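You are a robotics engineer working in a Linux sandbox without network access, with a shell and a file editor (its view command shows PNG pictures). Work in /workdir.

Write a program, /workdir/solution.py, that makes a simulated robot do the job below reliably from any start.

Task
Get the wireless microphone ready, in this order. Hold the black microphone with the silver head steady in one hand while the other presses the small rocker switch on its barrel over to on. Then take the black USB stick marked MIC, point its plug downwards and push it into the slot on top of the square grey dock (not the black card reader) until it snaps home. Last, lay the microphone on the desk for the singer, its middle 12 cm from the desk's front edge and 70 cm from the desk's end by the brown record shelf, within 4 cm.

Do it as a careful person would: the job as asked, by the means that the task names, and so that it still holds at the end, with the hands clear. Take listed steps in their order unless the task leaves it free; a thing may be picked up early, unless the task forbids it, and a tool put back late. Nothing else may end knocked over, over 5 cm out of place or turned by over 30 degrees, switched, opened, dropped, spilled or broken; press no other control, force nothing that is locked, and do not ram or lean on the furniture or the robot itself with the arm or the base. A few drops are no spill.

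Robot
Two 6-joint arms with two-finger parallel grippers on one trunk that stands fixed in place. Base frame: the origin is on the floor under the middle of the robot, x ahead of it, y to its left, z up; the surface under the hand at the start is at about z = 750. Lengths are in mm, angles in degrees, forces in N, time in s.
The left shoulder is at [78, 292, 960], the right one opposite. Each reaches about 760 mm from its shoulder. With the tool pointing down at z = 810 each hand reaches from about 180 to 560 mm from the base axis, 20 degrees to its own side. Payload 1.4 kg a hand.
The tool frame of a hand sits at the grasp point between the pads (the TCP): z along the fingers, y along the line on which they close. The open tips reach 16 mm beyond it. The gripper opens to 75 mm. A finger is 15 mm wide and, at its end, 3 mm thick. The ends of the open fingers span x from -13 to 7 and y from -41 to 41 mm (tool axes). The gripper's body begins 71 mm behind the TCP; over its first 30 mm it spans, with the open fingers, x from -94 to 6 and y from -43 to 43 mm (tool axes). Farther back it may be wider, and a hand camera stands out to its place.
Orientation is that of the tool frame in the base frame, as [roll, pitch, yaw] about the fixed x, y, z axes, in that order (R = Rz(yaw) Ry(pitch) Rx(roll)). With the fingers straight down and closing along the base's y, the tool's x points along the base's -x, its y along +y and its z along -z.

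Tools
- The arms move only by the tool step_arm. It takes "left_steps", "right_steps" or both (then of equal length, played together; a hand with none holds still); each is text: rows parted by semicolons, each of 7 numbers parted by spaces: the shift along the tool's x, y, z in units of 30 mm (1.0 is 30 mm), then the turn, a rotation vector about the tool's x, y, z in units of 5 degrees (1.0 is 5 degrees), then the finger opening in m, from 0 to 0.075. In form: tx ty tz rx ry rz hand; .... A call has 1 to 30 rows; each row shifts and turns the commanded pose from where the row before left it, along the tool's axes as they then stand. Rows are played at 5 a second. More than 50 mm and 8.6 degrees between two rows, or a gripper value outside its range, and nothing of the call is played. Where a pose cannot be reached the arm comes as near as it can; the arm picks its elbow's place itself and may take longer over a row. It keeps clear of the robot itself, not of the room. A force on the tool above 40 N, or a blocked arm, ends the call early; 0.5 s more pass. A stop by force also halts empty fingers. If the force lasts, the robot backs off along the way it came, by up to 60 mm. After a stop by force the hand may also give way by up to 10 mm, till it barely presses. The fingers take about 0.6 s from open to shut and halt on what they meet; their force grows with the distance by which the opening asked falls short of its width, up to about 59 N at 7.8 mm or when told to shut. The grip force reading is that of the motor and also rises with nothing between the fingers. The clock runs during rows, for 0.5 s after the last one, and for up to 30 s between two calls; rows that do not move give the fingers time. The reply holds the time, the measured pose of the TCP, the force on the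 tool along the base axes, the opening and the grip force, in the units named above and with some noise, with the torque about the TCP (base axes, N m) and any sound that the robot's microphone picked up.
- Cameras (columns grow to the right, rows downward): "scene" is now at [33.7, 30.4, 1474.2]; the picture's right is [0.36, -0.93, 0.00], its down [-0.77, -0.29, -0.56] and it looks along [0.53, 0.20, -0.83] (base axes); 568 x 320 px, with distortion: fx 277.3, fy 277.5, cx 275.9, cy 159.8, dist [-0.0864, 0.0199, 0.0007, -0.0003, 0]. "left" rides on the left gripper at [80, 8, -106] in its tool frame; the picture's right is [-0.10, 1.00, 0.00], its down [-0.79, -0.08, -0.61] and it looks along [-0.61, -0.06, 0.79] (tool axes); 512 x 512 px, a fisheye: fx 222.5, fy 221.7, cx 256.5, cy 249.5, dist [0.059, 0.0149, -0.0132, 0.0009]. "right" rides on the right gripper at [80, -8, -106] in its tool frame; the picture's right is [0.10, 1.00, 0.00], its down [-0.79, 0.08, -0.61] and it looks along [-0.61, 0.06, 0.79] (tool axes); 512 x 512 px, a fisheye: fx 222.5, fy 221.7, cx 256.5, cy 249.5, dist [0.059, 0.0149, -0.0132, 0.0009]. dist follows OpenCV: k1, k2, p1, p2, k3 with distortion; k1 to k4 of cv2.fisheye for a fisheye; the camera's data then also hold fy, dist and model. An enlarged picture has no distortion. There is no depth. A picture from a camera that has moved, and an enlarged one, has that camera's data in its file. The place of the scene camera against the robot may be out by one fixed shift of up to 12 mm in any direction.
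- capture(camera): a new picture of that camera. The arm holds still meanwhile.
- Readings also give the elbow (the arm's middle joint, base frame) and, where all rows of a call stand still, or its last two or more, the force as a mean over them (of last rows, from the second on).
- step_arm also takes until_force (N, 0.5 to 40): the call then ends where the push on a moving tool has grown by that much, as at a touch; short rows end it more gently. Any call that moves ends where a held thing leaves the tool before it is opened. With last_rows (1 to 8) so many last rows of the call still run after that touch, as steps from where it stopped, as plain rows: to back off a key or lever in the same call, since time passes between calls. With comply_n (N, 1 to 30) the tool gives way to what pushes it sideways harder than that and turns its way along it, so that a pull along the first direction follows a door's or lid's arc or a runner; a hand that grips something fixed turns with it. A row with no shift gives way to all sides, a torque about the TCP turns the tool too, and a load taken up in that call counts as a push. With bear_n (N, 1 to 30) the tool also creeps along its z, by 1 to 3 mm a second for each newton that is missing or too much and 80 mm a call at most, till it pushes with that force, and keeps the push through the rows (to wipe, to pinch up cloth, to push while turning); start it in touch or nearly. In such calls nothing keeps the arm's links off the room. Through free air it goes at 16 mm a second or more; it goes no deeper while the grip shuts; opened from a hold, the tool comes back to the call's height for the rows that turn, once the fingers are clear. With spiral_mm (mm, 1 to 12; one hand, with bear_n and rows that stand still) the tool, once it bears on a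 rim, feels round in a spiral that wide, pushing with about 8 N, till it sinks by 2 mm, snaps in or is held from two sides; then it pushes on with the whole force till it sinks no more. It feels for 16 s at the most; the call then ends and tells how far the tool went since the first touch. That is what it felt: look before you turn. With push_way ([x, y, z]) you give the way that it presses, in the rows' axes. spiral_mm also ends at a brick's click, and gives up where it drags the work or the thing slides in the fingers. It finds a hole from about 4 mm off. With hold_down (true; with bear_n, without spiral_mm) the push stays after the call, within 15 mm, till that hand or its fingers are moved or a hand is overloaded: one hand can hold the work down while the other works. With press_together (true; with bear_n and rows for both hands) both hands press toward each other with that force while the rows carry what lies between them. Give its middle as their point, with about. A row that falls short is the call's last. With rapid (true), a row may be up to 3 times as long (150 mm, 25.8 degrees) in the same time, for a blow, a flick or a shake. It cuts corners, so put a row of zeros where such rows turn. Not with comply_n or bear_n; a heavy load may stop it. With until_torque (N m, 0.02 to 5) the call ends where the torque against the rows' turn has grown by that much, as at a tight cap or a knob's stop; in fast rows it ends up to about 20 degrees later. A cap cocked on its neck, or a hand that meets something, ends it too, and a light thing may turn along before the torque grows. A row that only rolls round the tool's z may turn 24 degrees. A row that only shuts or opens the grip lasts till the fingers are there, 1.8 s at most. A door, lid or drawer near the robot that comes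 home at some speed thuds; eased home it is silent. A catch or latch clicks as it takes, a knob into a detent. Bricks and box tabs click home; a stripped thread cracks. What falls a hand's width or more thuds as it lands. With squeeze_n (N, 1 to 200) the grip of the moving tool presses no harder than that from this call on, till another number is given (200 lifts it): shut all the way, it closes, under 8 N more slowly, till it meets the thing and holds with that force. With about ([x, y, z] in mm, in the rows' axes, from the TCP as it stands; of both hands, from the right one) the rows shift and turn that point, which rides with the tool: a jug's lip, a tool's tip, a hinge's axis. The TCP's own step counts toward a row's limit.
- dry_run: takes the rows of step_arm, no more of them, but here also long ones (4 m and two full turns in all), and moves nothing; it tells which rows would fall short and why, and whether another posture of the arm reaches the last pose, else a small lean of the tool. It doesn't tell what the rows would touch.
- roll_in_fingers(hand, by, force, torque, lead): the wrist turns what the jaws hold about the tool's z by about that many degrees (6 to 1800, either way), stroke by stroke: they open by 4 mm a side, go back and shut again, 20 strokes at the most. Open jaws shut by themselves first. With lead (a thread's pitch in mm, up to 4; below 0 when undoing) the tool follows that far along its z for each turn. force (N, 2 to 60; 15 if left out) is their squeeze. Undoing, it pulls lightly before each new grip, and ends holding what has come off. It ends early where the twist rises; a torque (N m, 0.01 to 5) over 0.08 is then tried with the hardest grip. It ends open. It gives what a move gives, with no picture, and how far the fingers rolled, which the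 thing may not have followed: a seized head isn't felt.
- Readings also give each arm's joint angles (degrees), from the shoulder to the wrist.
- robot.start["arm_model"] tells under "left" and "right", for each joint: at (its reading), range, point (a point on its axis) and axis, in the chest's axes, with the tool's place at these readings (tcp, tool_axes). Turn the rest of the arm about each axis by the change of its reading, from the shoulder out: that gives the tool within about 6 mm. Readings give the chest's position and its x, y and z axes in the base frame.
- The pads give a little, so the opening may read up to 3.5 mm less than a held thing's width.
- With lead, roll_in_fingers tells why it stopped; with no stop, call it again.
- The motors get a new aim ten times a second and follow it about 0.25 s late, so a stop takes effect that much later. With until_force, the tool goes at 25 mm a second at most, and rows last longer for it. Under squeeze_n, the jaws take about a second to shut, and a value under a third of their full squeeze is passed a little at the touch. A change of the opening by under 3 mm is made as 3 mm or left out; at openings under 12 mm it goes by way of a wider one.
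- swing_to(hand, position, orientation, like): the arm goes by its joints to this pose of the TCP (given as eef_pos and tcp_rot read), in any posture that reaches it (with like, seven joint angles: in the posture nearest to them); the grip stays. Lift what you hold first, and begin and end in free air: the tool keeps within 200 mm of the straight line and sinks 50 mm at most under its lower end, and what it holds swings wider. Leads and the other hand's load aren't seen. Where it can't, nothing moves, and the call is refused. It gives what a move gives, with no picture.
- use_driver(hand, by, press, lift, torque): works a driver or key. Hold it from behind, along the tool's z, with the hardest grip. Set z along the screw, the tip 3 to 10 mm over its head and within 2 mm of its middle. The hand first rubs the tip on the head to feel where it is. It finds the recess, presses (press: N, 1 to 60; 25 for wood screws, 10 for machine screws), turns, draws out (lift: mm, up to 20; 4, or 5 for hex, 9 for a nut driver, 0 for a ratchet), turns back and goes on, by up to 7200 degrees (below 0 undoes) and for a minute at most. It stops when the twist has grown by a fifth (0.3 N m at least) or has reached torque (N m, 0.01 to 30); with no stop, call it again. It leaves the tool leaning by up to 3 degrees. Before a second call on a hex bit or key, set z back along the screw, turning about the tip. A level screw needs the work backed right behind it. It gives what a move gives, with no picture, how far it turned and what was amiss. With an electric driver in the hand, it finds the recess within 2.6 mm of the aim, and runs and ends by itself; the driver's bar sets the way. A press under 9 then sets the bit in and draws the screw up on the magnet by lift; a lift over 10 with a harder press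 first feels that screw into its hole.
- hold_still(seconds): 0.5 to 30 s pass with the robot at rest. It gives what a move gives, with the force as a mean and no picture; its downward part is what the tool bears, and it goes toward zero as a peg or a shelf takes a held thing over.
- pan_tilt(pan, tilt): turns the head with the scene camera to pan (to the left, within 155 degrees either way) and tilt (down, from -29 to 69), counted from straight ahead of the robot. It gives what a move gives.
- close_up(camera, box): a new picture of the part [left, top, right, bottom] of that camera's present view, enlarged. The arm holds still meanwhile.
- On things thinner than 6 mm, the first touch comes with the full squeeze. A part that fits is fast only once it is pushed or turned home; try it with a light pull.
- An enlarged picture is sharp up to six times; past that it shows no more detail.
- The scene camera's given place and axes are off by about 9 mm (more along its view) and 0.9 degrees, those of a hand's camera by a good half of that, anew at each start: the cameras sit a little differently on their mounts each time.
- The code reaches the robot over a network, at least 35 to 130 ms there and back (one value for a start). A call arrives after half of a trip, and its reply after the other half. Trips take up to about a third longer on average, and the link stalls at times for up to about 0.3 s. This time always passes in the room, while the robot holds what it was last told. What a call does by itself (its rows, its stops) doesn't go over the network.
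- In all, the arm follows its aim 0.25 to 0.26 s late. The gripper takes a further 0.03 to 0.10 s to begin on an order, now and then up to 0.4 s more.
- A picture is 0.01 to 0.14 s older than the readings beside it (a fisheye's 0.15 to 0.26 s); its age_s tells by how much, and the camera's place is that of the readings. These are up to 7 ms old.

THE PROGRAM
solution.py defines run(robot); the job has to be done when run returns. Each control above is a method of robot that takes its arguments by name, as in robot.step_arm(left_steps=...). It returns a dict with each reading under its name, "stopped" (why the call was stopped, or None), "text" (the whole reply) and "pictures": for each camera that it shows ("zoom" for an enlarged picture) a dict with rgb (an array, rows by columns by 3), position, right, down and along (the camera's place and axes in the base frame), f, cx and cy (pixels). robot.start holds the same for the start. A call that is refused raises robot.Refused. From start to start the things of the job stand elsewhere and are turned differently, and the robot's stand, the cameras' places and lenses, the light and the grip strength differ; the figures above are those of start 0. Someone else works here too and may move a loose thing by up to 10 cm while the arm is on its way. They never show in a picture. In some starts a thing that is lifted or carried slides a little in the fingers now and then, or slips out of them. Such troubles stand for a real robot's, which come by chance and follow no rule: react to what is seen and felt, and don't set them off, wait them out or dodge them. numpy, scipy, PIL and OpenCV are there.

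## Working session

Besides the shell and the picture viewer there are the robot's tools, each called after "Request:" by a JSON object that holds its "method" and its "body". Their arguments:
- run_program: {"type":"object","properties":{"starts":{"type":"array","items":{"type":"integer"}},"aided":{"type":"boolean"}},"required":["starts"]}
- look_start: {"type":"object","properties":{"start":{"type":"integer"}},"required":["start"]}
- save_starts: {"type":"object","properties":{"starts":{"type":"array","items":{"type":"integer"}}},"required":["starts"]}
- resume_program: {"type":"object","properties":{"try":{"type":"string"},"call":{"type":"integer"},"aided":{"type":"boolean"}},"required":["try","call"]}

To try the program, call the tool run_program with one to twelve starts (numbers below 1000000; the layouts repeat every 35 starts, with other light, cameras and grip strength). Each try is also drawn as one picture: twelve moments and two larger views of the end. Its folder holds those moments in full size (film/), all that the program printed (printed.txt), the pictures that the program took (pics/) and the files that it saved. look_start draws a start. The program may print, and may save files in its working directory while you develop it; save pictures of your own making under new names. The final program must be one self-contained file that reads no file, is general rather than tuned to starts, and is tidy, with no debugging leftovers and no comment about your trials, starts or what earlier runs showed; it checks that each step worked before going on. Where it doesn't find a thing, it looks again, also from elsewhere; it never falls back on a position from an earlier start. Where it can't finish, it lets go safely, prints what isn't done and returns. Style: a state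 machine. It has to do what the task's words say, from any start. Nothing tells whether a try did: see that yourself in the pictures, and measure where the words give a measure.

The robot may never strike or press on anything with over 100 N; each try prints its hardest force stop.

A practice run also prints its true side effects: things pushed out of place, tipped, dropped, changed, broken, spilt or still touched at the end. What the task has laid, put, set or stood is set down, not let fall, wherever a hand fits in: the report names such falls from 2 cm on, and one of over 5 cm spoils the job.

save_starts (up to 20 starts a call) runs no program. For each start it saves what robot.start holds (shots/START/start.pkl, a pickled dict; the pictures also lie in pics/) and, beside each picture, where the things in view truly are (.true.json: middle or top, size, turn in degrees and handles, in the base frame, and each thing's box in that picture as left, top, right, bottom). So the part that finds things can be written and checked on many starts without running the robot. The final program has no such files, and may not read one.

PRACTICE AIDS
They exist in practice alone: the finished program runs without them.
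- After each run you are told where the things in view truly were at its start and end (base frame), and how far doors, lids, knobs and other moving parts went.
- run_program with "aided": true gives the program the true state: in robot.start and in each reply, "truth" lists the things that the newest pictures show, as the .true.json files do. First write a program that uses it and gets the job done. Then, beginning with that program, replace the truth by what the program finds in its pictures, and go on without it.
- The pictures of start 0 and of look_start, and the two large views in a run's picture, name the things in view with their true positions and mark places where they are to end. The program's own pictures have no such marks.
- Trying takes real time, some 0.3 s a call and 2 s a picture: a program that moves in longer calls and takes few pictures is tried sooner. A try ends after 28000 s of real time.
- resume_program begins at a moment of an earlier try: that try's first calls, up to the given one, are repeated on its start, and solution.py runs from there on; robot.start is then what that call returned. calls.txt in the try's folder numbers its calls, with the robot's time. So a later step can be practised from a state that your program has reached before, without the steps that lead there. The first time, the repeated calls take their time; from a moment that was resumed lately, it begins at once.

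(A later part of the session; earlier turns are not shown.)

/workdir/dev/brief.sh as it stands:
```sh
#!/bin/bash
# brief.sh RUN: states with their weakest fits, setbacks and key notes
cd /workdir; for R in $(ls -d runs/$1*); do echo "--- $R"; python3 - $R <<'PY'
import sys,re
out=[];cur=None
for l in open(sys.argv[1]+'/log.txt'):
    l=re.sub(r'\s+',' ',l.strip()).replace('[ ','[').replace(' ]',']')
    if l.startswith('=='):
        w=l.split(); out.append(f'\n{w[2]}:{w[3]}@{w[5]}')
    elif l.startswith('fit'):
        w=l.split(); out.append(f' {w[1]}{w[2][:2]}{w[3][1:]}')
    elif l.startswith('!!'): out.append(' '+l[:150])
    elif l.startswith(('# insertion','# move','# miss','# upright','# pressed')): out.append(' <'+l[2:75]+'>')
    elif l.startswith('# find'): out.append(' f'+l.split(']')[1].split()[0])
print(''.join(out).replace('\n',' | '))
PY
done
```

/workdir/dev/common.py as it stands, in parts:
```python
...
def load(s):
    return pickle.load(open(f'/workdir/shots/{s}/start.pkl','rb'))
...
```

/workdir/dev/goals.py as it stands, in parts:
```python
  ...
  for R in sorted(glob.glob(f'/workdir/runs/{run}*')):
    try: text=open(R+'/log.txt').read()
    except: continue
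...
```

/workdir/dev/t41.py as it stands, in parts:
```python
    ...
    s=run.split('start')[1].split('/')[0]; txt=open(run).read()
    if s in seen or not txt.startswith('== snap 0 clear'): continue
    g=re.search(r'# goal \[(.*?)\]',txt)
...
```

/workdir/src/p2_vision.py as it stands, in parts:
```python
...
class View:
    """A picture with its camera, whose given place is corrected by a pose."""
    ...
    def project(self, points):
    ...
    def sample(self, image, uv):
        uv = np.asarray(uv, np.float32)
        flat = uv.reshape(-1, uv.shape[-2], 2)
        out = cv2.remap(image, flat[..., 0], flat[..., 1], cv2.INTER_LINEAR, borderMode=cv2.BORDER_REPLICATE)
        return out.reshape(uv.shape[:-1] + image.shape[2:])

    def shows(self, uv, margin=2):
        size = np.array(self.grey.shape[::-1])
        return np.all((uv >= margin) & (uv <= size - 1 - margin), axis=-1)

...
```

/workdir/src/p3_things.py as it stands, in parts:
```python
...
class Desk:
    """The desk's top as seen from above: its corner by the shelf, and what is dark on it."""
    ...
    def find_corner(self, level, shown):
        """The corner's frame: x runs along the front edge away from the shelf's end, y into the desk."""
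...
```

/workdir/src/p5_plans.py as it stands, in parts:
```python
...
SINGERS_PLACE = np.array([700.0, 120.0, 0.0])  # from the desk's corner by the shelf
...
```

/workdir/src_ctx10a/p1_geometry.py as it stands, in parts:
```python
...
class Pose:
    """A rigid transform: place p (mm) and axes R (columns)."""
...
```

```bash
cd /workdir/dev; cat lib.py | head -30; cat > t73.py <<'E'
from lib import *
import re,json,os
from PIL import Image
seen={}
for R in sorted(glob.glob('/workdir/runs/0[67]*')):
    try: text=open(R+'/log.txt').read()
    except: continue
    if not text.startswith('== snap 0 clear') and '== snap 0 clear' not in text[:3000]: continue
    ms=re.findall(r'# find microphone .*?\] ([\d.]+) \(array\(\[(.*?)\]',text.split('# find dock')[0])
    ps=sorted(glob.glob(R+'/pics/*_scene.png'))
    if not ms or len(ps)<2: continue
    m=np.array(max(ms)[1].replace(',',' ').split(),float)[:2]
    seen[R.split('start')[1]]=(ps[1],m)
a=np.array([[.707,.707],[.707,-.707]])
V={'log':lambda g:np.log(g+25),'lin':lambda g:g/np.percentile(g,70),'sq':lambda g:0.6*(g/np.percentile(g,70))**2}
out={k:[] for k in V}
for s,(p,m) in seen.items():
    j=json.load(open(p[:-4]+'.json')); j['rgb']=np.array(Image.open(p).convert('RGB')); v=View(j)
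    d=Desk(v,Pose()); uv=v.project(d.grid); shown=v.shows(uv); g=v.sample(v.grey,uv)
    for k,f in V.items():
        G=g/1.0
        lev=np.log(G+25) if k=='log' else (G/np.percentile(G[shown],85))**(1 if k=='lin' else 2)
        c=d.find_corner(lev,shown); out[k].append(a@((c@SINGERS_PLACE)[:2]-m+(157,183)))
for k,e in out.items():
    e=np.array(e); print(k,len(e),e.mean(0),e.std(0),e.min(0),e.max(0))
E
export OMP_NUM_THREADS=1 OPENBLAS_NUM_THREADS=1; time python3 t73.py
```

```text
import glob,sys
for _f in sorted(glob.glob('/workdir/src/p*.py')): exec(compile(open(_f).read(),_f,'exec'))
np.set_printoptions(precision=1,suppress=True,linewidth=200)
log 41 [7.2 2. ] [8.9 3.8] [-10.9  -6.1] [24.5  8.2]
lin 41 [6.2 2.7] [8.8 3.7] [-11.9  -3.9] [23.5  8.9]
sq 41 [5.3 3.2] [9.  3.5] [-11.9  -2.5] [22.5  9.3]
real	0m58.380s
user	0m57.882s
sys	0m0.488s
```

Request:
{"method": "run_program", "body": {"starts": [114,115,116,117,118,119,120,121]}}

```text
start 114: the program ran to its end; ended at 546 s after 334 calls; force stops 0; side effects: none; picture: runs/073_start114/film.png
truly, at the start (base frame, mm): wireless microphone middle [487.0, 66.0, 772.0], turned -135.0 degrees; usb dock middle [551.0, -107.0, 767.0], turned 165.0 degrees; microphone receiver middle [375.0, -49.0, 754.0], turned -135.0 degrees; usb stick middle [510.0, -275.0, 754.0], turned -65.0 degrees; pitch wheel middle [347.0, -438.0, 790.0], turned to -0.0 degrees (shut -40.0, open 40.0); modulation wheel middle [326.0, -460.0, 790.0], turned to -0.0 degrees (shut 0.0, open 80.0); volume slider middle [303.0, -482.0, 813.0], slid to 22.0 (shut 0.0, open 44.0); card reader middle [587.0, -21.0, 763.0], turned -134.0 degrees; usb stick middle [550.0, -294.0, 754.0], turned -57.0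 degrees
truly, at the end (base frame, mm): wireless microphone middle [355.0, -99.0, 772.0], turned -131.0 degrees; microphone switch middle [348.0, -77.0, 787.0], turned to 10.0 degrees (shut -10.0, open 10.0); usb dock middle [550.0, -117.0, 766.0], turned 163.0 degrees; volume slider middle [303.0, -482.0, 813.0], slid to 22.0 (shut 0.0, open 44.0); first octave e key middle [251.0, -550.0, 799.0], turned to -0.0 degrees (shut 0.0, open 3.0); first octave d key middle [270.0, -532.0, 799.0], turned to -0.0 degrees (shut 0.0, open 3.0); first octave f key middle [237.0, -563.0, 799.0], turned to -0.0 degrees (shut 0.0, open 3.0); first octave c key middle [287.0, -513.0, 799.0], turned to -0.0 degrees (shut 0.0, open 3.0); first octave d sharp key middle [282.0, -564.0, 804.0], turned to -0.0 degrees (shut 0.0, open 3.0); first octave c sharp key middle [302.0, -544.0, 804.0], turned to -0.0 degrees (shut 0.0, open 3.0); first octave g key middle [220.0, -583.0, 799.0], turned to -0.0 degrees (shut 0.0, open 3.0); first octave f sharp key middle [253.0, -595.0, 804.0], turned to -0.0 degrees (shut 0.0, open 3.0); first octave a key middle [202.0, -601.0, 799.0], turned to -0.0 degrees (shut 0.0, open 3.0); first octave g sharp key middle [234.0, -614.0, 804.0], turned to -0.0 degrees (shut 0.0, open 3.0); midi keyboard power switch middle [347.0, -525.0, 808.0], turned to 10.0 degrees (shut -10.0, open 10.0); first octave a sharp key middle [215.0, -634.0, 804.0], turned to -0.0 degrees (shut 0.0, open 3.0)
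truly, parts that move: pitch wheel turns from -40 (shut) to 40 (open) degrees: -0 at the start, -0 to -0 on the way, -0 at the end; modulation wheel turns from 0 (shut) to 80 (open) degrees: -0 at the start, -0 to -0 on the way, -0 at the end; volume slider slides from 0 (shut) to 44 (open) mm: 22 at the start, 22 to 22 on the way, 22 at the end; first octave e key turns from 0 (shut) to 3 (open) degrees: -0 at the start, -0 to -0 on the way, -0 at the end; first octave d key turns from 0 (shut) to 3 (open) degrees: -0 at the start, -0 to -0 on the way, -0 at the end; first octave f key turns from 0 (shut) to 3 (open) degrees: -0 at the start, -0 to -0 on the way, -0 at the end; first octave c key turns from 0 (shut) to 3 (open) degrees: -0 at the start, -0 to -0 on the way, -0 at the end; first octave d sharp key turns from 0 (shut) to 3 (open) degrees: -0 at the start, -0 to -0 on the way, -0 at the end
hand_over: the hands do not see each other
done: switch the microphone on
done: plug the MIC stick into the dock
done: lay the microphone at the singer's place

start 115: the program ran to its end; ended at 399 s after 229 calls; force stops 0; side effects: none; picture: runs/073_start115/film.png
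truly, at the start (base frame, mm): wireless microphone middle [522.0, 101.0, 772.0], turned -135.0 degrees; microphone switch middle [516.0, 124.0, 787.0], turned to -10.0 degrees (shut -10.0, open 10.0); usb dock middle [549.0, -119.0, 764.0], turned -49.0 degrees; pitch wheel middle [382.0, -403.0, 790.0], turned to -0.0 degrees (shut -40.0, open 40.0); modulation wheel middle [361.0, -425.0, 790.0], turned to -0.0 degrees (shut 0.0, open 80.0); octave down button middle [425.0, -445.0, 807.0], slid to -0.0 (shut 0.0, open 2.0); volume slider middle [338.0, -447.0, 813.0], slid to 22.0 (shut 0.0, open 44.0); octave up button middle [405.0, -466.0, 807.0], slid to -0.0 (shut 0.0, open 2.0); midi keyboard power switch middle [382.0, -489.0, 808.0], turned to 10.0 degrees (shut -10.0, open 10.0); usb stick middle [545.0, -240.0, 754.0], turned -65.0 degrees; first octave c key middle [322.0, -477.0, 799.0], turned to -0.0 degrees (shut 0.0, open 3.0); usb stick middle [561.0, -351.0, 754.0], turned -73.0 degrees; usb stick middle [582.0, -306.0, 754.0], turned -35.0 degrees; first octave c sharp key middle [338.0, -508.0, 804.0], turned to -0.0 degrees (shut 0.0, open 3.0); usb stick middle [585.0, -259.0, 754.0], turned -57.0 degrees; first octave d key middle [305.0, -497.0, 799.0], turned to -0.0 degrees (shut 0.0, open 3.0)
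truly, at the end (base frame, mm): wireless microphone middle [373.0, -82.0, 772.0], turned -135.0 degrees; microphone switch middle [368.0, -60.0, 788.0], turned to 10.0 degrees (shut -10.0, open 10.0); usb dock middle [545.0, -115.0, 764.0], turned -51.0 degrees; first octave g key middle [255.0, -547.0, 799.0], turned to -0.0 degrees (shut 0.0, open 3.0); first octave f key middle [272.0, -528.0, 799.0], turned to -0.0 degrees (shut 0.0, open 3.0); first octave a key middle [237.0, -566.0, 799.0], turned to -0.0 degrees (shut 0.0, open 3.0); first octave e key middle [286.0, -515.0, 799.0], turned to -0.0 degrees (shut 0.0, open 3.0); first octave f sharp key middle [289.0, -559.0, 804.0], turned to -0.0 degrees (shut 0.0, open 3.0); first octave g sharp key middle [270.0, -579.0, 804.0], turned to -0.0 degrees (shut 0.0, open 3.0); first octave b key middle [219.0, -584.0, 799.0], turned to -0.0 degrees (shut 0.0, open 3.0); first octave a sharp key middle [251.0, -599.0, 804.0], turned to -0.0 degrees (shut 0.0, open 3.0); first octave d sharp key middle [318.0, -529.0, 804.0], turned to -0.0 degrees (shut 0.0, open 3.0); first octave d key middle [305.0, -497.0, 799.0], turned to -0.0 degrees (shut 0.0, open 3.0); second octave c key middle [206.0, -598.0, 799.0], turned to -0.0 degrees (shut 0.0, open 3.0); first octave c sharp key middle [338.0, -508.0, 804.0], turned to -0.0 degrees (shut 0.0, open 3.0); first octave c key middle [322.0, -477.0, 799.0], turned to -0.0 degrees (shut 0.0, open 3.0)
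truly, parts that move: microphone switch turns from -10 (shut) to 10 (open) degrees: -10 at the start, -10 to 10 on the way, 10 at the end; pitch wheel turns from -40 (shut) to 40 (open) degrees: -0 at the start, -0 to -0 on the way, -0 at the end; modulation wheel turns from 0 (shut) to 80 (open) degrees: -0 at the start, -0 to -0 on the way, -0 at the end; octave down button slides from 0 (shut) to 2 (open) mm: -0 at the start, -0 to -0 on the way, -0 at the end; volume slider slides from 0 (shut) to 44 (open) mm: 22 at the start, 22 to 22 on the way, 22 at the end; octave up button slides from 0 (shut) to 2 (open) mm: -0 at the start, -0 to -0 on the way, -0 at the end; midi keyboard power switch turns from -10 (shut) to 10 (open) degrees: 10 at the start, 10 to 10 on the way, 10 at the end; first octave c key turns from 0 (shut) to 3 (open) degrees: -0 at the start, -0 to -0 on the way, -0 at the end
done: switch the microphone on
done: plug the MIC stick into the dock
done: lay the microphone at the singer's place

start 116: the program ran to its end; ended at 563 s after 356 calls; force stops 0; side effects: none; picture: runs/073_start116/film.png
truly, at the start (base frame, mm): wireless microphone middle [487.0, 137.0, 772.0], turned -135.0 degrees; microphone switch middle [481.0, 159.0, 787.0], turned to -10.0 degrees (shut -10.0, open 10.0); usb dock middle [522.0, -14.0, 780.0], turned -130.0 degrees; pitch wheel middle [347.0, -368.0, 790.0], turned to -0.0 degrees (shut -40.0, open 40.0); octave down button middle [390.0, -409.0, 807.0], slid to -0.0 (shut 0.0, open 2.0); modulation wheel middle [326.0, -389.0, 790.0], turned to -0.0 degrees (shut 0.0, open 80.0); octave up button middle [369.0, -431.0, 807.0], slid to -0.0 (shut 0.0, open 2.0);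 volume slider middle [303.0, -412.0, 813.0], slid to 22.0 (shut 0.0, open 44.0); midi keyboard power switch middle [347.0, -454.0, 808.0], turned to 10.0 degrees (shut -10.0, open 10.0); usb stick middle [526.0, -316.0, 754.0], turned -73.0 degrees; usb stick middle [510.0, -204.0, 754.0], turned -65.0 degrees; usb stick middle [546.0, -270.0, 754.0], turned -35.0 degrees; first octave c key middle [287.0, -442.0, 799.0], turned to -0.0 degrees (shut 0.0, open 3.0); usb stick middle [550.0, -224.0, 754.0], turned -57.0 degrees; first octave c sharp key middle [302.0, -473.0, 804.0], turned to -0.0 degrees (shut 0.0, open 3.0); first octave d key middle [270.0, -462.0, 799.0], turned to -0.0 degrees (shut 0.0, open 3.0)
truly, at the end (base frame, mm): wireless microphone middle [342.0, -39.0, 772.0], turned -139.0 degrees; microphone switch middle [338.0, -16.0, 787.0], turned to 10.0 degrees (shut -10.0, open 10.0); usb dock middle [489.0, -11.0, 764.0], turned -126.0 degrees; first octave f sharp key middle [253.0, -524.0, 804.0], turned to -0.0 degrees (shut 0.0, open 3.0); first octave g sharp key middle [234.0, -544.0, 804.0], turned to -0.0 degrees (shut 0.0, open 3.0); first octave f key middle [236.0, -493.0, 799.0], turned to -0.0 degrees (shut 0.0, open 3.0); first octave d sharp key middle [282.0, -494.0, 804.0], turned to -0.0 degrees (shut 0.0, open 3.0); first octave g key middle [220.0, -512.0, 799.0], turned to -0.0 degrees (shut 0.0, open 3.0); first octave e key middle [251.0, -480.0, 799.0], turned to -0.0 degrees (shut 0.0, open 3.0); first octave a key middle [202.0, -531.0, 799.0], turned to -0.0 degrees (shut 0.0, open 3.0); first octave a sharp key middle [215.0, -564.0, 804.0], turned to -0.0 degrees (shut 0.0, open 3.0); first octave d key middle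 [270.0, -462.0, 799.0], turned to -0.0 degrees (shut 0.0, open 3.0); first octave c sharp key middle [302.0, -473.0, 804.0], turned to -0.0 degrees (shut 0.0, open 3.0); first octave b key middle [183.0, -548.0, 799.0], turned to -0.0 degrees (shut 0.0, open 3.0); first octave c key middle [287.0, -442.0, 799.0], turned to -0.0 degrees (shut 0.0, open 3.0); volume slider middle [303.0, -412.0, 813.0], slid to 22.0 (shut 0.0, open 44.0)
truly, parts that move: microphone switch turns from -10 (shut) to 10 (open) degrees: -10 at the start, -10 to 10 on the way, 10 at the end; pitch wheel turns from -40 (shut) to 40 (open) degrees: -0 at the start, -0 to -0 on the way, -0 at the end; octave down button slides from 0 (shut) to 2 (open) mm: -0 at the start, -0 to -0 on the way, -0 at the end; modulation wheel turns from 0 (shut) to 80 (open) degrees: -0 at the start, -0 to -0 on the way, -0 at the end; octave up button slides from 0 (shut) to 2 (open) mm: -0 at the start, -0 to -0 on the way, -0 at the end; volume slider slides from 0 (shut) to 44 (open) mm: 22 at the start, 22 to 22 on the way, 22 at the end; midi keyboard power switch turns from -10 (shut) to 10 (open) degrees: 10 at the start, 10 to 10 on the way, 10 at the end; first octave c key turns from 0 (shut) to 3 (open) degrees: -0 at the start, -0 to -0 on the way, -0 at the end
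take_mic: a move fell short: stopped in row 5 (left hand): the held thing left the tool; the commanded pose is now the measured one
done: switch the microphone on
done: plug the MIC stick into the dock
done: lay the microphone at the singer's place

start 117: the program ran to its end; ended at 398 s after 258 calls; force stops 0; side effects: none; picture: runs/073_start117/film.png
truly, at the start (base frame, mm): wireless microphone middle [487.0, 137.0, 772.0], turned -135.0 degrees; microphone switch middle [481.0, 159.0, 787.0], turned to -10.0 degrees (shut -10.0, open 10.0); usb dock middle [545.0, -43.0, 764.0], turned -39.0 degrees; pitch wheel middle [347.0, -368.0, 790.0], turned to -0.0 degrees (shut -40.0, open 40.0); octave down button middle [390.0, -409.0, 807.0], slid to -0.0 (shut 0.0, open 2.0); modulation wheel middle [326.0, -389.0, 790.0], turned to -0.0 degrees (shut 0.0, open 80.0); octave up button middle [369.0, -431.0, 807.0], slid to -0.0 (shut 0.0, open 2.0); volume slider middle [303.0, -412.0, 813.0], slid to 22.0 (shut 0.0, open 44.0); midi keyboard power switch middle [347.0, -454.0, 808.0], turned to 10.0 degrees (shut -10.0, open 10.0); usb stick middle [526.0, -316.0, 754.0], turned -73.0 degrees; usb stick middle [510.0, -204.0, 754.0], turned -65.0 degrees; first octave c key middle [287.0, -442.0, 799.0], turned to -0.0 degrees (shut 0.0, open 3.0); usb stick middle [546.0, -270.0, 754.0], turned -35.0 degrees; first octave c sharp key middle [302.0, -473.0, 804.0], turned to -0.0 degrees (shut 0.0, open 3.0); usb stick middle [550.0, -224.0, 754.0], turned -57.0 degrees; first octave d key middle [270.0, -462.0, 799.0], turned to -0.0 degrees (shut 0.0, open 3.0)
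truly, at the end (base frame, mm): wireless microphone middle [330.0, -39.0, 772.0], turned -135.0 degrees; microphone switch middle [324.0, -16.0, 787.0], turned to 10.0 degrees (shut -10.0, open 10.0); usb dock middle [545.0, -40.0, 764.0], turned -40.0 degrees; first octave f sharp key middle [253.0, -524.0, 804.0], turned to -0.0 degrees (shut 0.0, open 3.0); first octave g sharp key middle [234.0, -544.0, 804.0], turned to -0.0 degrees (shut 0.0, open 3.0); first octave g key middle [220.0, -512.0, 799.0], turned to -0.0 degrees (shut 0.0, open 3.0); first octave a sharp key middle [215.0, -564.0, 804.0], turned to -0.0 degrees (shut 0.0, open 3.0); first octave f key middle [236.0, -493.0, 799.0], turned to -0.0 degrees (shut 0.0, open 3.0); first octave a key middle [202.0, -531.0, 799.0], turned to -0.0 degrees (shut 0.0, open 3.0); first octave d sharp key middle [282.0, -494.0, 804.0], turned to -0.0 degrees (shut 0.0, open 3.0); first octave e key middle [251.0, -480.0, 799.0], turned to -0.0 degrees (shut 0.0, open 3.0); first octave b key middle [183.0, -548.0, 799.0], turned to -0.0 degrees (shut 0.0, open 3.0); first octave d key middle [270.0, -462.0, 799.0], turned to -0.0 degrees (shut 0.0, open 3.0); first octave c sharp key middle [302.0, -473.0, 804.0], turned to -0.0 degrees (shut 0.0, open 3.0); second octave c key middle [171.0, -563.0, 799.0], turned to -0.0 degrees (shut 0.0, open 3.0); second octave c sharp key middle [186.0, -594.0, 804.0], turned to -0.0 degrees (shut 0.0, open 3.0)
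truly, parts that move: microphone switch turns from -10 (shut) to 10 (open) degrees: -10 at the start, -10 to 10 on the way, 10 at the end; pitch wheel turns from -40 (shut) to 40 (open) degrees: -0 at the start, -0 to -0 on the way, -0 at the end; octave down button slides from 0 (shut) to 2 (open) mm: -0 at the start, -0 to -0 on the way, -0 at the end; modulation wheel turns from 0 (shut) to 80 (open) degrees: -0 at the start, -0 to -0 on the way, -0 at the end; octave up button slides from 0 (shut) to 2 (open) mm: -0 at the start, -0 to -0 on the way, -0 at the end; volume slider slides from 0 (shut) to 44 (open) mm: 22 at the start, 22 to 22 on the way, 22 at the end; midi keyboard power switch turns from -10 (shut) to 10 (open) degrees: 10 at the start, 10 to 10 on the way, 10 at the end; first octave c key turns from 0 (shut) to 3 (open) degrees: -0 at the start, -0 to -0 on the way, -0 at the end
done: switch the microphone on
done: plug the MIC stick into the dock
done: lay the microphone at the singer's place

start 118: the program ran to its end; ended at 811 s after 556 calls; force stops 0; side effects: none; picture: runs/073_start118/film.png
truly, at the start (base frame, mm): wireless microphone middle [522.0, 30.0, 772.0], turned -135.0 degrees; microphone switch middle [516.0, 53.0, 787.0], turned to -10.0 degrees (shut -10.0, open 10.0); usb dock middle [593.0, -175.0, 766.0], turned 63.0 degrees; microphone receiver middle [410.0, -85.0, 754.0], turned -135.0 degrees; pitch wheel middle [382.0, -474.0, 790.0], turned to -0.0 degrees (shut -40.0, open 40.0); usb stick middle [545.0, -310.0, 754.0], turned -65.0 degrees; reader cord middle [578.0, -136.0, 754.0]; modulation wheel middle [361.0, -495.0, 790.0], turned to -0.0 degrees (shut 0.0, open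 80.0); volume slider middle [338.0, -518.0, 813.0], slid to 22.0 (shut 0.0, open 44.0); octave down button middle [425.0, -515.0, 807.0], slid to -0.0 (shut 0.0, open 2.0); usb stick middle [585.0, -330.0, 754.0], turned -57.0 degrees; card reader middle [622.0, -56.0, 763.0], turned -135.0 degrees; octave up button middle [405.0, -537.0, 807.0], slid to -0.0 (shut 0.0, open 2.0); first octave c key middle [322.0, -548.0, 799.0], turned to -0.0 degrees (shut 0.0, open 3.0)
truly, at the end (base frame, mm): wireless microphone middle [572.0, 48.0, 772.0], turned 42.0 degrees; microphone switch middle [549.0, 57.0, 758.0], turned to -10.0 degrees (shut -10.0, open 10.0); usb dock middle [593.0, -175.0, 766.0], turned 63.0 degrees; desk front top [138.0, -421.0, 750.0], turned -135.0 degrees; volume slider middle [338.0, -518.0, 813.0], slid to 22.0 (shut 0.0, open 44.0); first octave d key middle [305.0, -568.0, 799.0], turned to -0.0 degrees (shut 0.0, open 3.0); first octave e key middle [286.0, -586.0, 799.0], turned to -0.0 degrees (shut 0.0, open 3.0); first octave c key middle [322.0, -548.0, 799.0], turned to -0.0 degrees (shut 0.0, open 3.0); first octave f key middle [272.0, -599.0, 799.0], turned to -0.0 degrees (shut 0.0, open 3.0); first octave g key middle [255.0, -618.0, 799.0], turned to -0.0 degrees (shut 0.0, open 3.0); first octave d sharp key middle [318.0, -600.0, 804.0], turned to -0.0 degrees (shut 0.0, open 3.0); first octave c sharp key middle [338.0, -579.0, 804.0], turned to -0.0 degrees (shut 0.0, open 3.0); first octave f sharp key middle [289.0, -630.0, 804.0], turned to -0.0 degrees (shut 0.0, open 3.0); first octave a key middle [237.0, -637.0, 799.0], turned to -0.0 degrees (shut 0.0, open 3.0); modulation wheel middle [361.0, -495.0, 790.0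], turned to -0.0 degrees (shut 0.0, open 80.0); first octave g sharp key middle [270.0, -650.0, 804.0], turned to -0.0 degrees (shut 0.0, open 3.0)
truly, parts that move: microphone switch turns from -10 (shut) to 10 (open) degrees: -10 at the start, -10 to -10 on the way, -10 at the end; pitch wheel turns from -40 (shut) to 40 (open) degrees: -0 at the start, -0 to -0 on the way, -0 at the end; modulation wheel turns from 0 (shut) to 80 (open) degrees: -0 at the start, -0 to -0 on the way, -0 at the end; volume slider slides from 0 (shut) to 44 (open) mm: 22 at the start, 22 to 22 on the way, 22 at the end; octave down button slides from 0 (shut) to 2 (open) mm: -0 at the start, -0 to -0 on the way, -0 at the end; octave up button slides from 0 (shut) to 2 (open) mm: -0 at the start, -0 to -0 on the way, -0 at the end; first octave c key turns from 0 (shut) to 3 (open) degrees: -0 at the start, -0 to -0 on the way, -0 at the end; first octave d key turns from 0 (shut) to 3 (open) degrees: -0 at the start, -0 to -0 on the way, -0 at the end
offer_mic: a move fell short: stopped in row 10 (left hand): the held thing left the tool; the commanded pose is now the measured one
take_mic: a move fell short: stopped in row 9 (left hand): the held thing left the tool; the commanded pose is now the measured one
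press_switch: the switch has not gone over
press_switch: the switch has not gone over
press_switch: the switch has not gone over
press_switch: the switch has not gone over
NOT done: switch the microphone on
NOT done: plug the MIC stick into the dock
NOT done: lay the microphone at the singer's place

start 119: the program ran to its end; ended at 418 s after 264 calls; force stops 0; side effects: none; picture: runs/073_start119/film.png
truly, at the start (base frame, mm): wireless microphone middle [487.0, 66.0, 772.0], turned -135.0 degrees; microphone switch middle [481.0, 89.0, 787.0], turned to -10.0 degrees (shut -10.0, open 10.0); usb dock middle [554.0, -121.0, 764.0], turned -4.0 degrees; usb stick middle [510.0, -275.0, 754.0], turned -65.0 degrees; pitch wheel middle [347.0, -438.0, 790.0], turned to -0.0 degrees (shut -40.0, open 40.0); octave down button middle [390.0, -480.0, 807.0], slid to -0.0 (shut 0.0, open 2.0); usb stick middle [550.0, -295.0, 754.0], turned -57.0 degrees; modulation wheel middle [326.0, -460.0, 790.0], turned to -0.0 degrees (shut 0.0, open 80.0); usb stick middle [526.0, -386.0, 754.0], turned -73.0 degrees; usb stick middle [546.0, -341.0, 754.0], turned -35.0 degrees; volume slider middle [303.0, -482.0, 813.0], slid to 22.0 (shut 0.0, open 44.0); octave up button middle [369.0, -502.0, 807.0], slid to -0.0 (shut 0.0, open 2.0); midi keyboard power switch middle [347.0, -525.0, 808.0], turned to 10.0 degrees (shut -10.0, open 10.0); first octave c key middle [287.0, -513.0, 799.0], turned to -0.0 degrees (shut 0.0, open 3.0); first octave c sharp key middle [302.0, -544.0, 804.0], turned to -0.0 degrees (shut 0.0, open 3.0); microphone receiver middle [375.0, -49.0, 754.0], turned -135.0 degrees
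truly, at the end (base frame, mm): wireless microphone middle [326.0, -127.0, 772.0], turned -135.0 degrees; microphone switch middle [321.0, -104.0, 787.0], turned to 10.0 degrees (shut -10.0, open 10.0); usb dock middle [550.0, -130.0, 764.0], turned -5.0 degrees; volume slider middle [303.0, -482.0, 813.0], slid to 22.0 (shut 0.0, open 44.0); first octave d key middle [270.0, -532.0, 799.0], turned to -0.0 degrees (shut 0.0, open 3.0); first octave e key middle [251.0, -550.0, 799.0], turned to -0.0 degrees (shut 0.0, open 3.0); first octave c key middle [287.0, -513.0, 799.0], turned to -0.0 degrees (shut 0.0, open 3.0); first octave f key middle [236.0, -563.0, 799.0], turned to -0.0 degrees (shut 0.0, open 3.0); first octave d sharp key middle [282.0, -564.0, 804.0], turned to -0.0 degrees (shut 0.0, open 3.0); first octave c sharp key middle [302.0, -544.0, 804.0], turned to -0.0 degrees (shut 0.0, open 3.0); first octave g key middle [220.0, -583.0, 799.0], turned to -0.0 degrees (shut 0.0, open 3.0); first octave f sharp key middle [253.0, -595.0, 804.0], turned to -0.0 degrees (shut 0.0, open 3.0); midi keyboard power switch middle [347.0, -525.0, 808.0], turned to 10.0 degrees (shut -10.0, open 10.0); first octave g sharp key middle [234.0, -615.0, 804.0], turned to -0.0 degrees (shut 0.0, open 3.0); first octave a key middle [202.0, -601.0, 799.0], turned to -0.0 degrees (shut 0.0, open 3.0); modulation wheel middle [326.0, -460.0, 790.0], turned to -0.0 degrees (shut 0.0, open 80.0)
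truly, parts that move: microphone switch turns from -10 (shut) to 10 (open) degrees: -10 at the start, -10 to 10 on the way, 10 at the end; pitch wheel turns from -40 (shut) to 40 (open) degrees: -0 at the start, -0 to -0 on the way, -0 at the end; octave down button slides from 0 (shut) to 2 (open) mm: -0 at the start, -0 to -0 on the way, -0 at the end; modulation wheel turns from 0 (shut) to 80 (open) degrees: -0 at the start, -0 to -0 on the way, -0 at the end; volume slider slides from 0 (shut) to 44 (open) mm: 22 at the start, 22 to 22 on the way, 22 at the end; octave up button slides from 0 (shut) to 2 (open) mm: -0 at the start, -0 to -0 on the way, -0 at the end; midi keyboard power switch turns from -10 (shut) to 10 (open) degrees: 10 at the start, 10 to 10 on the way, 10 at the end; first octave c key turns from 0 (shut) to 3 (open) degrees: -0 at the start, -0 to -0 on the way, -0 at the end
done: switch the microphone on
done: plug the MIC stick into the dock
done: lay the microphone at the singer's place

start 120: the program ran to its end; ended at 292 s after 176 calls; force stops 0; side effects: none; picture: runs/073_start120/film.png
truly, at the start (base frame, mm): wireless microphone middle [522.0, 101.0, 772.0], turned -135.0 degrees; usb dock middle [604.0, -103.0, 766.0], turned 90.0 degrees; microphone receiver middle [410.0, -14.0, 754.0], turned -135.0 degrees; pitch wheel middle [382.0, -403.0, 790.0], turned to -0.0 degrees (shut -40.0, open 40.0); volume slider middle [338.0, -447.0, 813.0], slid to 22.0 (shut 0.0, open 44.0); modulation wheel middle [361.0, -425.0, 790.0], turned to -0.0 degrees (shut 0.0, open 80.0); usb stick middle [545.0, -240.0, 754.0], turned -65.0 degrees; octave down button middle [425.0, -445.0, 807.0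], slid to -0.0 (shut 0.0, open 2.0); first octave c key middle [322.0, -477.0, 799.0], turned to -0.0 degrees (shut 0.0, open 3.0); octave up button middle [405.0, -466.0, 807.0], slid to -0.0 (shut 0.0, open 2.0)
truly, at the end (base frame, mm): wireless microphone middle [383.0, -67.0, 772.0], turned -135.0 degrees; microphone switch middle [377.0, -44.0, 788.0], turned to 10.0 degrees (shut -10.0, open 10.0); usb dock middle [615.0, -101.0, 766.0], turned 91.0 degrees; first octave f key middle [272.0, -528.0, 799.0], turned to -0.0 degrees (shut 0.0, open 3.0); first octave g key middle [255.0, -547.0, 799.0], turned to -0.0 degrees (shut 0.0, open 3.0); first octave e key middle [286.0, -515.0, 799.0], turned to -0.0 degrees (shut 0.0, open 3.0); first octave a key middle [237.0, -566.0, 799.0], turned to -0.0 degrees (shut 0.0, open 3.0); first octave f sharp key middle [289.0, -559.0, 804.0], turned to -0.0 degrees (shut 0.0, open 3.0); first octave d key middle [305.0, -497.0, 799.0], turned to -0.0 degrees (shut 0.0, open 3.0); first octave g sharp key middle [270.0, -579.0, 804.0], turned to -0.0 degrees (shut 0.0, open 3.0); first octave d sharp key middle [318.0, -529.0, 804.0], turned to -0.0 degrees (shut 0.0, open 3.0); first octave b key middle [219.0, -584.0, 799.0], turned to -0.0 degrees (shut 0.0, open 3.0); volume slider middle [338.0, -447.0, 813.0], slid to 22.0 (shut 0.0, open 44.0); first octave a sharp key middle [251.0, -599.0, 804.0], turned to -0.0 degrees (shut 0.0, open 3.0); first octave c key middle [322.0, -477.0, 799.0], turned to -0.0 degrees (shut 0.0, open 3.0); first octave c sharp key middle [338.0, -508.0, 804.0], turned to -0.0 degrees (shut 0.0, open 3.0)
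truly, parts that move: pitch wheel turns from -40 (shut) to 40 (open) degrees: -0 at the start, -0 to -0 on the way, -0 at the end; volume slider slides from 0 (shut) to 44 (open) mm: 22 at the start, 22 to 22 on the way, 22 at the end; modulation wheel turns from 0 (shut) to 80 (open) degrees: -0 at the start, -0 to -0 on the way, -0 at the end; octave down button slides from 0 (shut) to 2 (open) mm: -0 at the start, -0 to -0 on the way, -0 at the end; first octave c key turns from 0 (shut) to 3 (open) degrees: -0 at the start, -0 to -0 on the way, -0 at the end; octave up button slides from 0 (shut) to 2 (open) mm: -0 at the start, -0 to -0 on the way, -0 at the end; first octave f key turns from 0 (shut) to 3 (open) degrees: -0 at the start, -0 to -0 on the way, -0 at the end; first octave g key turns from 0 (shut) to 3 (open) degrees: -0 at the start, -0 to -0 on the way, -0 at the end
done: switch the microphone on
done: plug the MIC stick into the dock
done: lay the microphone at the singer's place

start 121: the program ran to its end; ended at 388 s after 213 calls; force stops 0; side effects: none; picture: runs/073_start121/film.png
truly, at the start (base frame, mm): wireless microphone middle [557.0, 137.0, 772.0], turned -135.0 degrees; microphone switch middle [552.0, 159.0, 787.0], turned to -10.0 degrees (shut -10.0, open 10.0); usb dock middle [620.0, -54.0, 764.0], turned -90.0 degrees; pitch wheel middle [417.0, -368.0, 790.0], turned to -0.0 degrees (shut -40.0, open 40.0); modulation wheel middle [396.0, -389.0, 790.0], turned to -0.0 degrees (shut 0.0, open 80.0); volume slider middle [374.0, -412.0, 813.0], slid to 22.0 (shut 0.0, open 44.0); octave down button middle [461.0, -409.0, 807.0], slid to -0.0 (shut 0.0, open 2.0); octave up button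 middle [440.0, -431.0, 807.0], slid to -0.0 (shut 0.0, open 2.0); first octave c key middle [358.0, -442.0, 799.0], turned to -0.0 degrees (shut 0.0, open 3.0); midi keyboard power switch middle [418.0, -454.0, 808.0], turned to 10.0 degrees (shut -10.0, open 10.0); first octave d key middle [341.0, -462.0, 799.0], turned to -0.0 degrees (shut 0.0, open 3.0); first octave c sharp key middle [373.0, -473.0, 804.0], turned to -0.0 degrees (shut 0.0, open 3.0); first octave e key middle [322.0, -480.0, 799.0], turned to -0.0 degrees (shut 0.0, open 3.0); first octave d sharp key middle [353.0, -494.0, 804.0], turned to -0.0 degrees (shut 0.0, open 3.0); first octave f key middle [307.0, -493.0, 799.0], turned to -0.0 degrees (shut 0.0, open 3.0); usb stick middle [597.0, -316.0, 754.0], turned -73.0 degrees
truly, at the end (base frame, mm): wireless microphone middle [416.0, -40.0, 772.0], turned -138.0 degrees; microphone switch middle [411.0, -17.0, 787.0], turned to 10.0 degrees (shut -10.0, open 10.0); usb dock middle [617.0, -52.0, 764.0], turned -91.0 degrees; desk front top [173.0, -315.0, 750.0], turned -135.0 degrees; first octave a key middle [273.0, -531.0, 799.0], turned to -0.0 degrees (shut 0.0, open 3.0); first octave b key middle [254.0, -548.0, 799.0], turned to -0.0 degrees (shut 0.0, open 3.0); first octave g key middle [291.0, -512.0, 799.0], turned to -0.0 degrees (shut 0.0, open 3.0); second octave c key middle [242.0, -563.0, 799.0], turned to -0.0 degrees (shut 0.0, open 3.0); first octave a sharp key middle [286.0, -564.0, 804.0], turned to -0.0 degrees (shut 0.0, open 3.0); first octave g sharp key middle [305.0, -544.0, 804.0], turned to -0.0 degrees (shut 0.0, open 3.0); first octave f key middle [307.0, -493.0, 799.0], turned to -0.0 degrees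 (shut 0.0, open 3.0); second octave d key middle [224.0, -583.0, 799.0], turned to -0.0 degrees (shut 0.0, open 3.0); second octave c sharp key middle [257.0, -594.0, 804.0], turned to -0.0 degrees (shut 0.0, open 3.0); first octave f sharp key middle [324.0, -524.0, 804.0], turned to -0.0 degrees (shut 0.0, open 3.0); first octave e key middle [322.0, -480.0, 799.0], turned to -0.0 degrees (shut 0.0, open 3.0); second octave e key middle [205.0, -601.0, 799.0], turned to -0.0 degrees (shut 0.0, open 3.0)
truly, parts that move: microphone switch turns from -10 (shut) to 10 (open) degrees: -10 at the start, -10 to 10 on the way, 10 at the end; pitch wheel turns from -40 (shut) to 40 (open) degrees: -0 at the start, -0 to -0 on the way, -0 at the end; modulation wheel turns from 0 (shut) to 80 (open) degrees: -0 at the start, -0 to -0 on the way, -0 at the end; volume slider slides from 0 (shut) to 44 (open) mm: 22 at the start, 22 to 22 on the way, 22 at the end; octave down button slides from 0 (shut) to 2 (open) mm: -0 at the start, -0 to -0 on the way, -0 at the end; octave up button slides from 0 (shut) to 2 (open) mm: -0 at the start, -0 to -0 on the way, -0 at the end; first octave c key turns from 0 (shut) to 3 (open) degrees: -0 at the start, -0 to -0 on the way, -0 at the end; midi keyboard power switch turns from -10 (shut) to 10 (open) degrees: 10 at the start, 10 to 10 on the way, 10 at the end
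done: switch the microphone on
done: plug the MIC stick into the dock
done: lay the microphone at the singer's place
```

```bash
cd /workdir; dev/brief.sh 073_start118 | cut -c1-2600; dev/brief.sh 073_start114 | cut -c1-2000; grep -h '# goal\|# find micro' runs/073_start114/log.txt | cut -c1-120
```

```text
--- runs/073_start118
 | 0:clear_hands@0 | 1:survey@3 f0.9 f0.94 f0.9 | 2:gauge_cameras@9 0ot.00 1ot.00 | 3:take_mic@17 2mi.96 3mi.90 | 4:offer_mic@29 !! offer_mic: a move fell short: stopped in row 10 (left hand): the held thing left the tool; the commanded pose is now the measured one | 5:recover@30 | 6:survey@33 f0.96 f0.94 f0.91 | 7:gauge_cameras@39 | 8:take_mic@39 4mi.94 5mi.91 !! take_mic: a move fell short: stopped in row 9 (left hand): the held thing left the tool; the commanded pose is now the measured one | 9:recover@54 | 10:survey@57 f0.95 f0.94 f0.91 | 11:gauge_cameras@63 | 12:take_mic@63 6mi.96 7mi.87 | 13:offer_mic@78 8mi.95 9mi.92 10of.38 11on.37 | 14:press_switch@86 12mi.91 13of.45 14on.58 15mi.87 16of.23 17on.41 18mi.93 19of.43 20on.38 | 15:press_switch@109 21mi.91 22of.37 23on.33 24mi.87 25of.37 26on.36 27mi.91 28of.38 29on.32 | 16:press_switch@129 30mi.92 31of.37 32on.31 33mi.86 34of.30 35on.27 36mi.91 37of.38 38on.36 | 17:press_switch@148 39mi.90 40of.39 41on.31 42mi.81 43of.34 44on.31 45mi.90 46of.42 47on.39 !! press_switch: the switch has not gone over | 18:recover@168 | 19:survey@181 f0.94 f0.94 f0.91 | 20:gauge_cameras@187 | 21:take_mic@187 48mi.97 49mi.91 | 22:offer_mic@202 50mi.92 51mi.91 52of.39 53on.39 | 23:press_switch@210 54mi.89 55of.52 56on.36 57mi.88 58of.46 59on.41 60mi.91 61of.44 62on.42 | 24:press_switch@231 63mi.93 64of.41 65on.37 66mi.91 67of.41 68on.45 69mi.95 70of.43 71on.37 | 25:press_switch@253 72mi.95 73of.38 74on.35 75mi.89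 76of.30 77on.30 78mi.94 79of.38 80on.38 | 26:press_switch@273 81mi.94 82of.37 83on.32 84mi.89 85of.29 86on.23 87mi.94 88of.43 89on.34 !! press_switch: the switch has not gone over | 27:recover@293 | 28:survey@306 f0.94 f0.94 f0.91 | 29:gauge_cameras@312 | 30:take_mic@312 90mi.97 91mi.92 | 31:offer_mic@327 92mi.88 93mi.92 94of.39 95on.40 | 32:press_switch@336 96mi.94 97of.42 98on.44 99mi.89 100of.39 101on.36 102mi.95 103of.32 104on.30 | 33:press_switch@358 105mi.95 106of.41 107on.39 108mi.92 109of.32 110on.30 111mi.95 112of.32 113on.33 | 34:press_switch@378 114mi.93 115of.33 116on.32 117mi.91 118of.21 119on.19 120mi.94 121of.35 122on.31 | 35:press_switch@398 123mi.93 124of.35 125on.31 126mi.92 127of.30 128on.30 129mi.95 130of.34 131on.32 !! press_switch: the switch has not gone over | 36:recover@418 | 37:survey@431 f0.93 f0.94 f0.91 | 38:gauge_cameras@437 | 39:take_mic@437 132mi.97 133mi.92 | 40:offer_mic@452 134mi.85 135mi.87 136of.35 137on.32 | 41:press_switch@460 138mi.90 139of.53 140on.35 141mi.89 142of.47 143on.55 144mi.91 145of.38 146on.33 | 42:press_switch@483 147mi.90 148of.39 149on.33 150mi.86 151of.39 15
--- runs/073_start114
 | 0:clear_hands@0 | 1:survey@2 f0.91 f0.96 f0.9 | 2:gauge_cameras@8 0ot.99 1ot.95 | 3:take_mic@16 2mi.83 3mi.82 | 4:offer_mic@31 4mi.85 5mi.86 6of.68 7on.55 | 5:press_switch@39 8mi.87 9of.67 10on.48 11mi.83 12of.73 13on.45 14mi.90 15of.74 16on.52 | 6:press_switch@59 17mi.86 18of.65 19on.47 20mi.83 21of.74 22on.38 23mi.86 24of.72 25on.49 | 7:press_switch@81 26mi.85 27of.78 28on.51 29mi.82 30of.79 31on.44 32mi.82 33of.73 34on.51 | 8:press_switch@101 35mi.83 36of.77 37on.53 38mi.81 39of.83 40on.43 41mi.83 42of.58 43on.82 | 9:return_mic@122 | 10:survey@135 f0.92 f0.96 f0.92 | 11:take_stick@141 <insertion 19.967589326484006 -90 30 room -190.0>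 <move stick 14.730305710158893 right (array([-27.4, 22.5, 0.]), array([0. > 44st.96 45st.95 | 12:survey@163 f0.92 f0.96 f0.9 | 13:take_stick@169 <insertion 19.958324956324073 -90 30 room 16.40904097081493> 46st.90 47st.82 | 14:hand_over@180 48st.95 49st.98 50st.81 51ot.59 !! hand_over: the hands do not see each other | 15:recover@191 | 16:survey@205 f0.91 f0.96 f0.91 | 17:take_stick@211 <insertion 19.969718819024816 -90 30 room 11.655103574798408> 52st.91 53st.82 | 18:hand_over@225 54st.93 55st.73 56st.75 57st.93 58ot.78 59st.91 60ot.75 61st.93 62ot.57 63ot.60 | 19:aim_stick@260 64st.93 65do.94 66do.82 67st.92 | 20:enter_slot@271 68st.77 69do.69 70do.67 71do.71 72do.70 73do.69 74do.78 | 21:straighten@292 75do.82 <upright [-0.6 -0.8 -9.8]> | 22:push_home@298 | 23:leave_stick@301 | 24:survey@305 f0.91 | 25:check_place@309 <miss [-154. -171.7 -0.]> | 26:take_mic@309 76mi.80 77mi.65 78mi.65 | 27:lay_mic@321 | 28:survey@330 f0.89 | 29:check_place@334 <miss [-13.4 -6. -0.]>
# find microphone [520.  83. 750.] 0.91 (array([510.1,  59.8, 771.5]), -68, 0)
# goal [ 362.8 -113.1  750. ]
# find microphone [510.1  59.8 771.5] 0.92 (array([516.8,  58.5, 771.5]), -69, 0)
# goal [ 362.8 -113.1  750. ]
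# find microphone [516.8  58.5 771.5] 0.92 (array([516.8,  58.7, 771.5]), -69, 0)
# goal [ 362.8 -113.1  750. ]
# find microphone [516.8  58.7 771.5] 0.91 (array([516.8,  58.5, 771.5]), -69, 0)
# goal [ 362.8 -113.1  750. ]
# find microphone [516.8  58.5 771.5] 0.91 (array([516.8,  58.7, 771.5]), -69, 0)
# goal [ 362.8 -113.1  750. ]
# find microphone [ 362.8 -113.1  771.5] 0.89 (array([ 376.2, -107.1,  771.5]), -65, 0)
# goal [ 362.8 -113.1  750. ]
```

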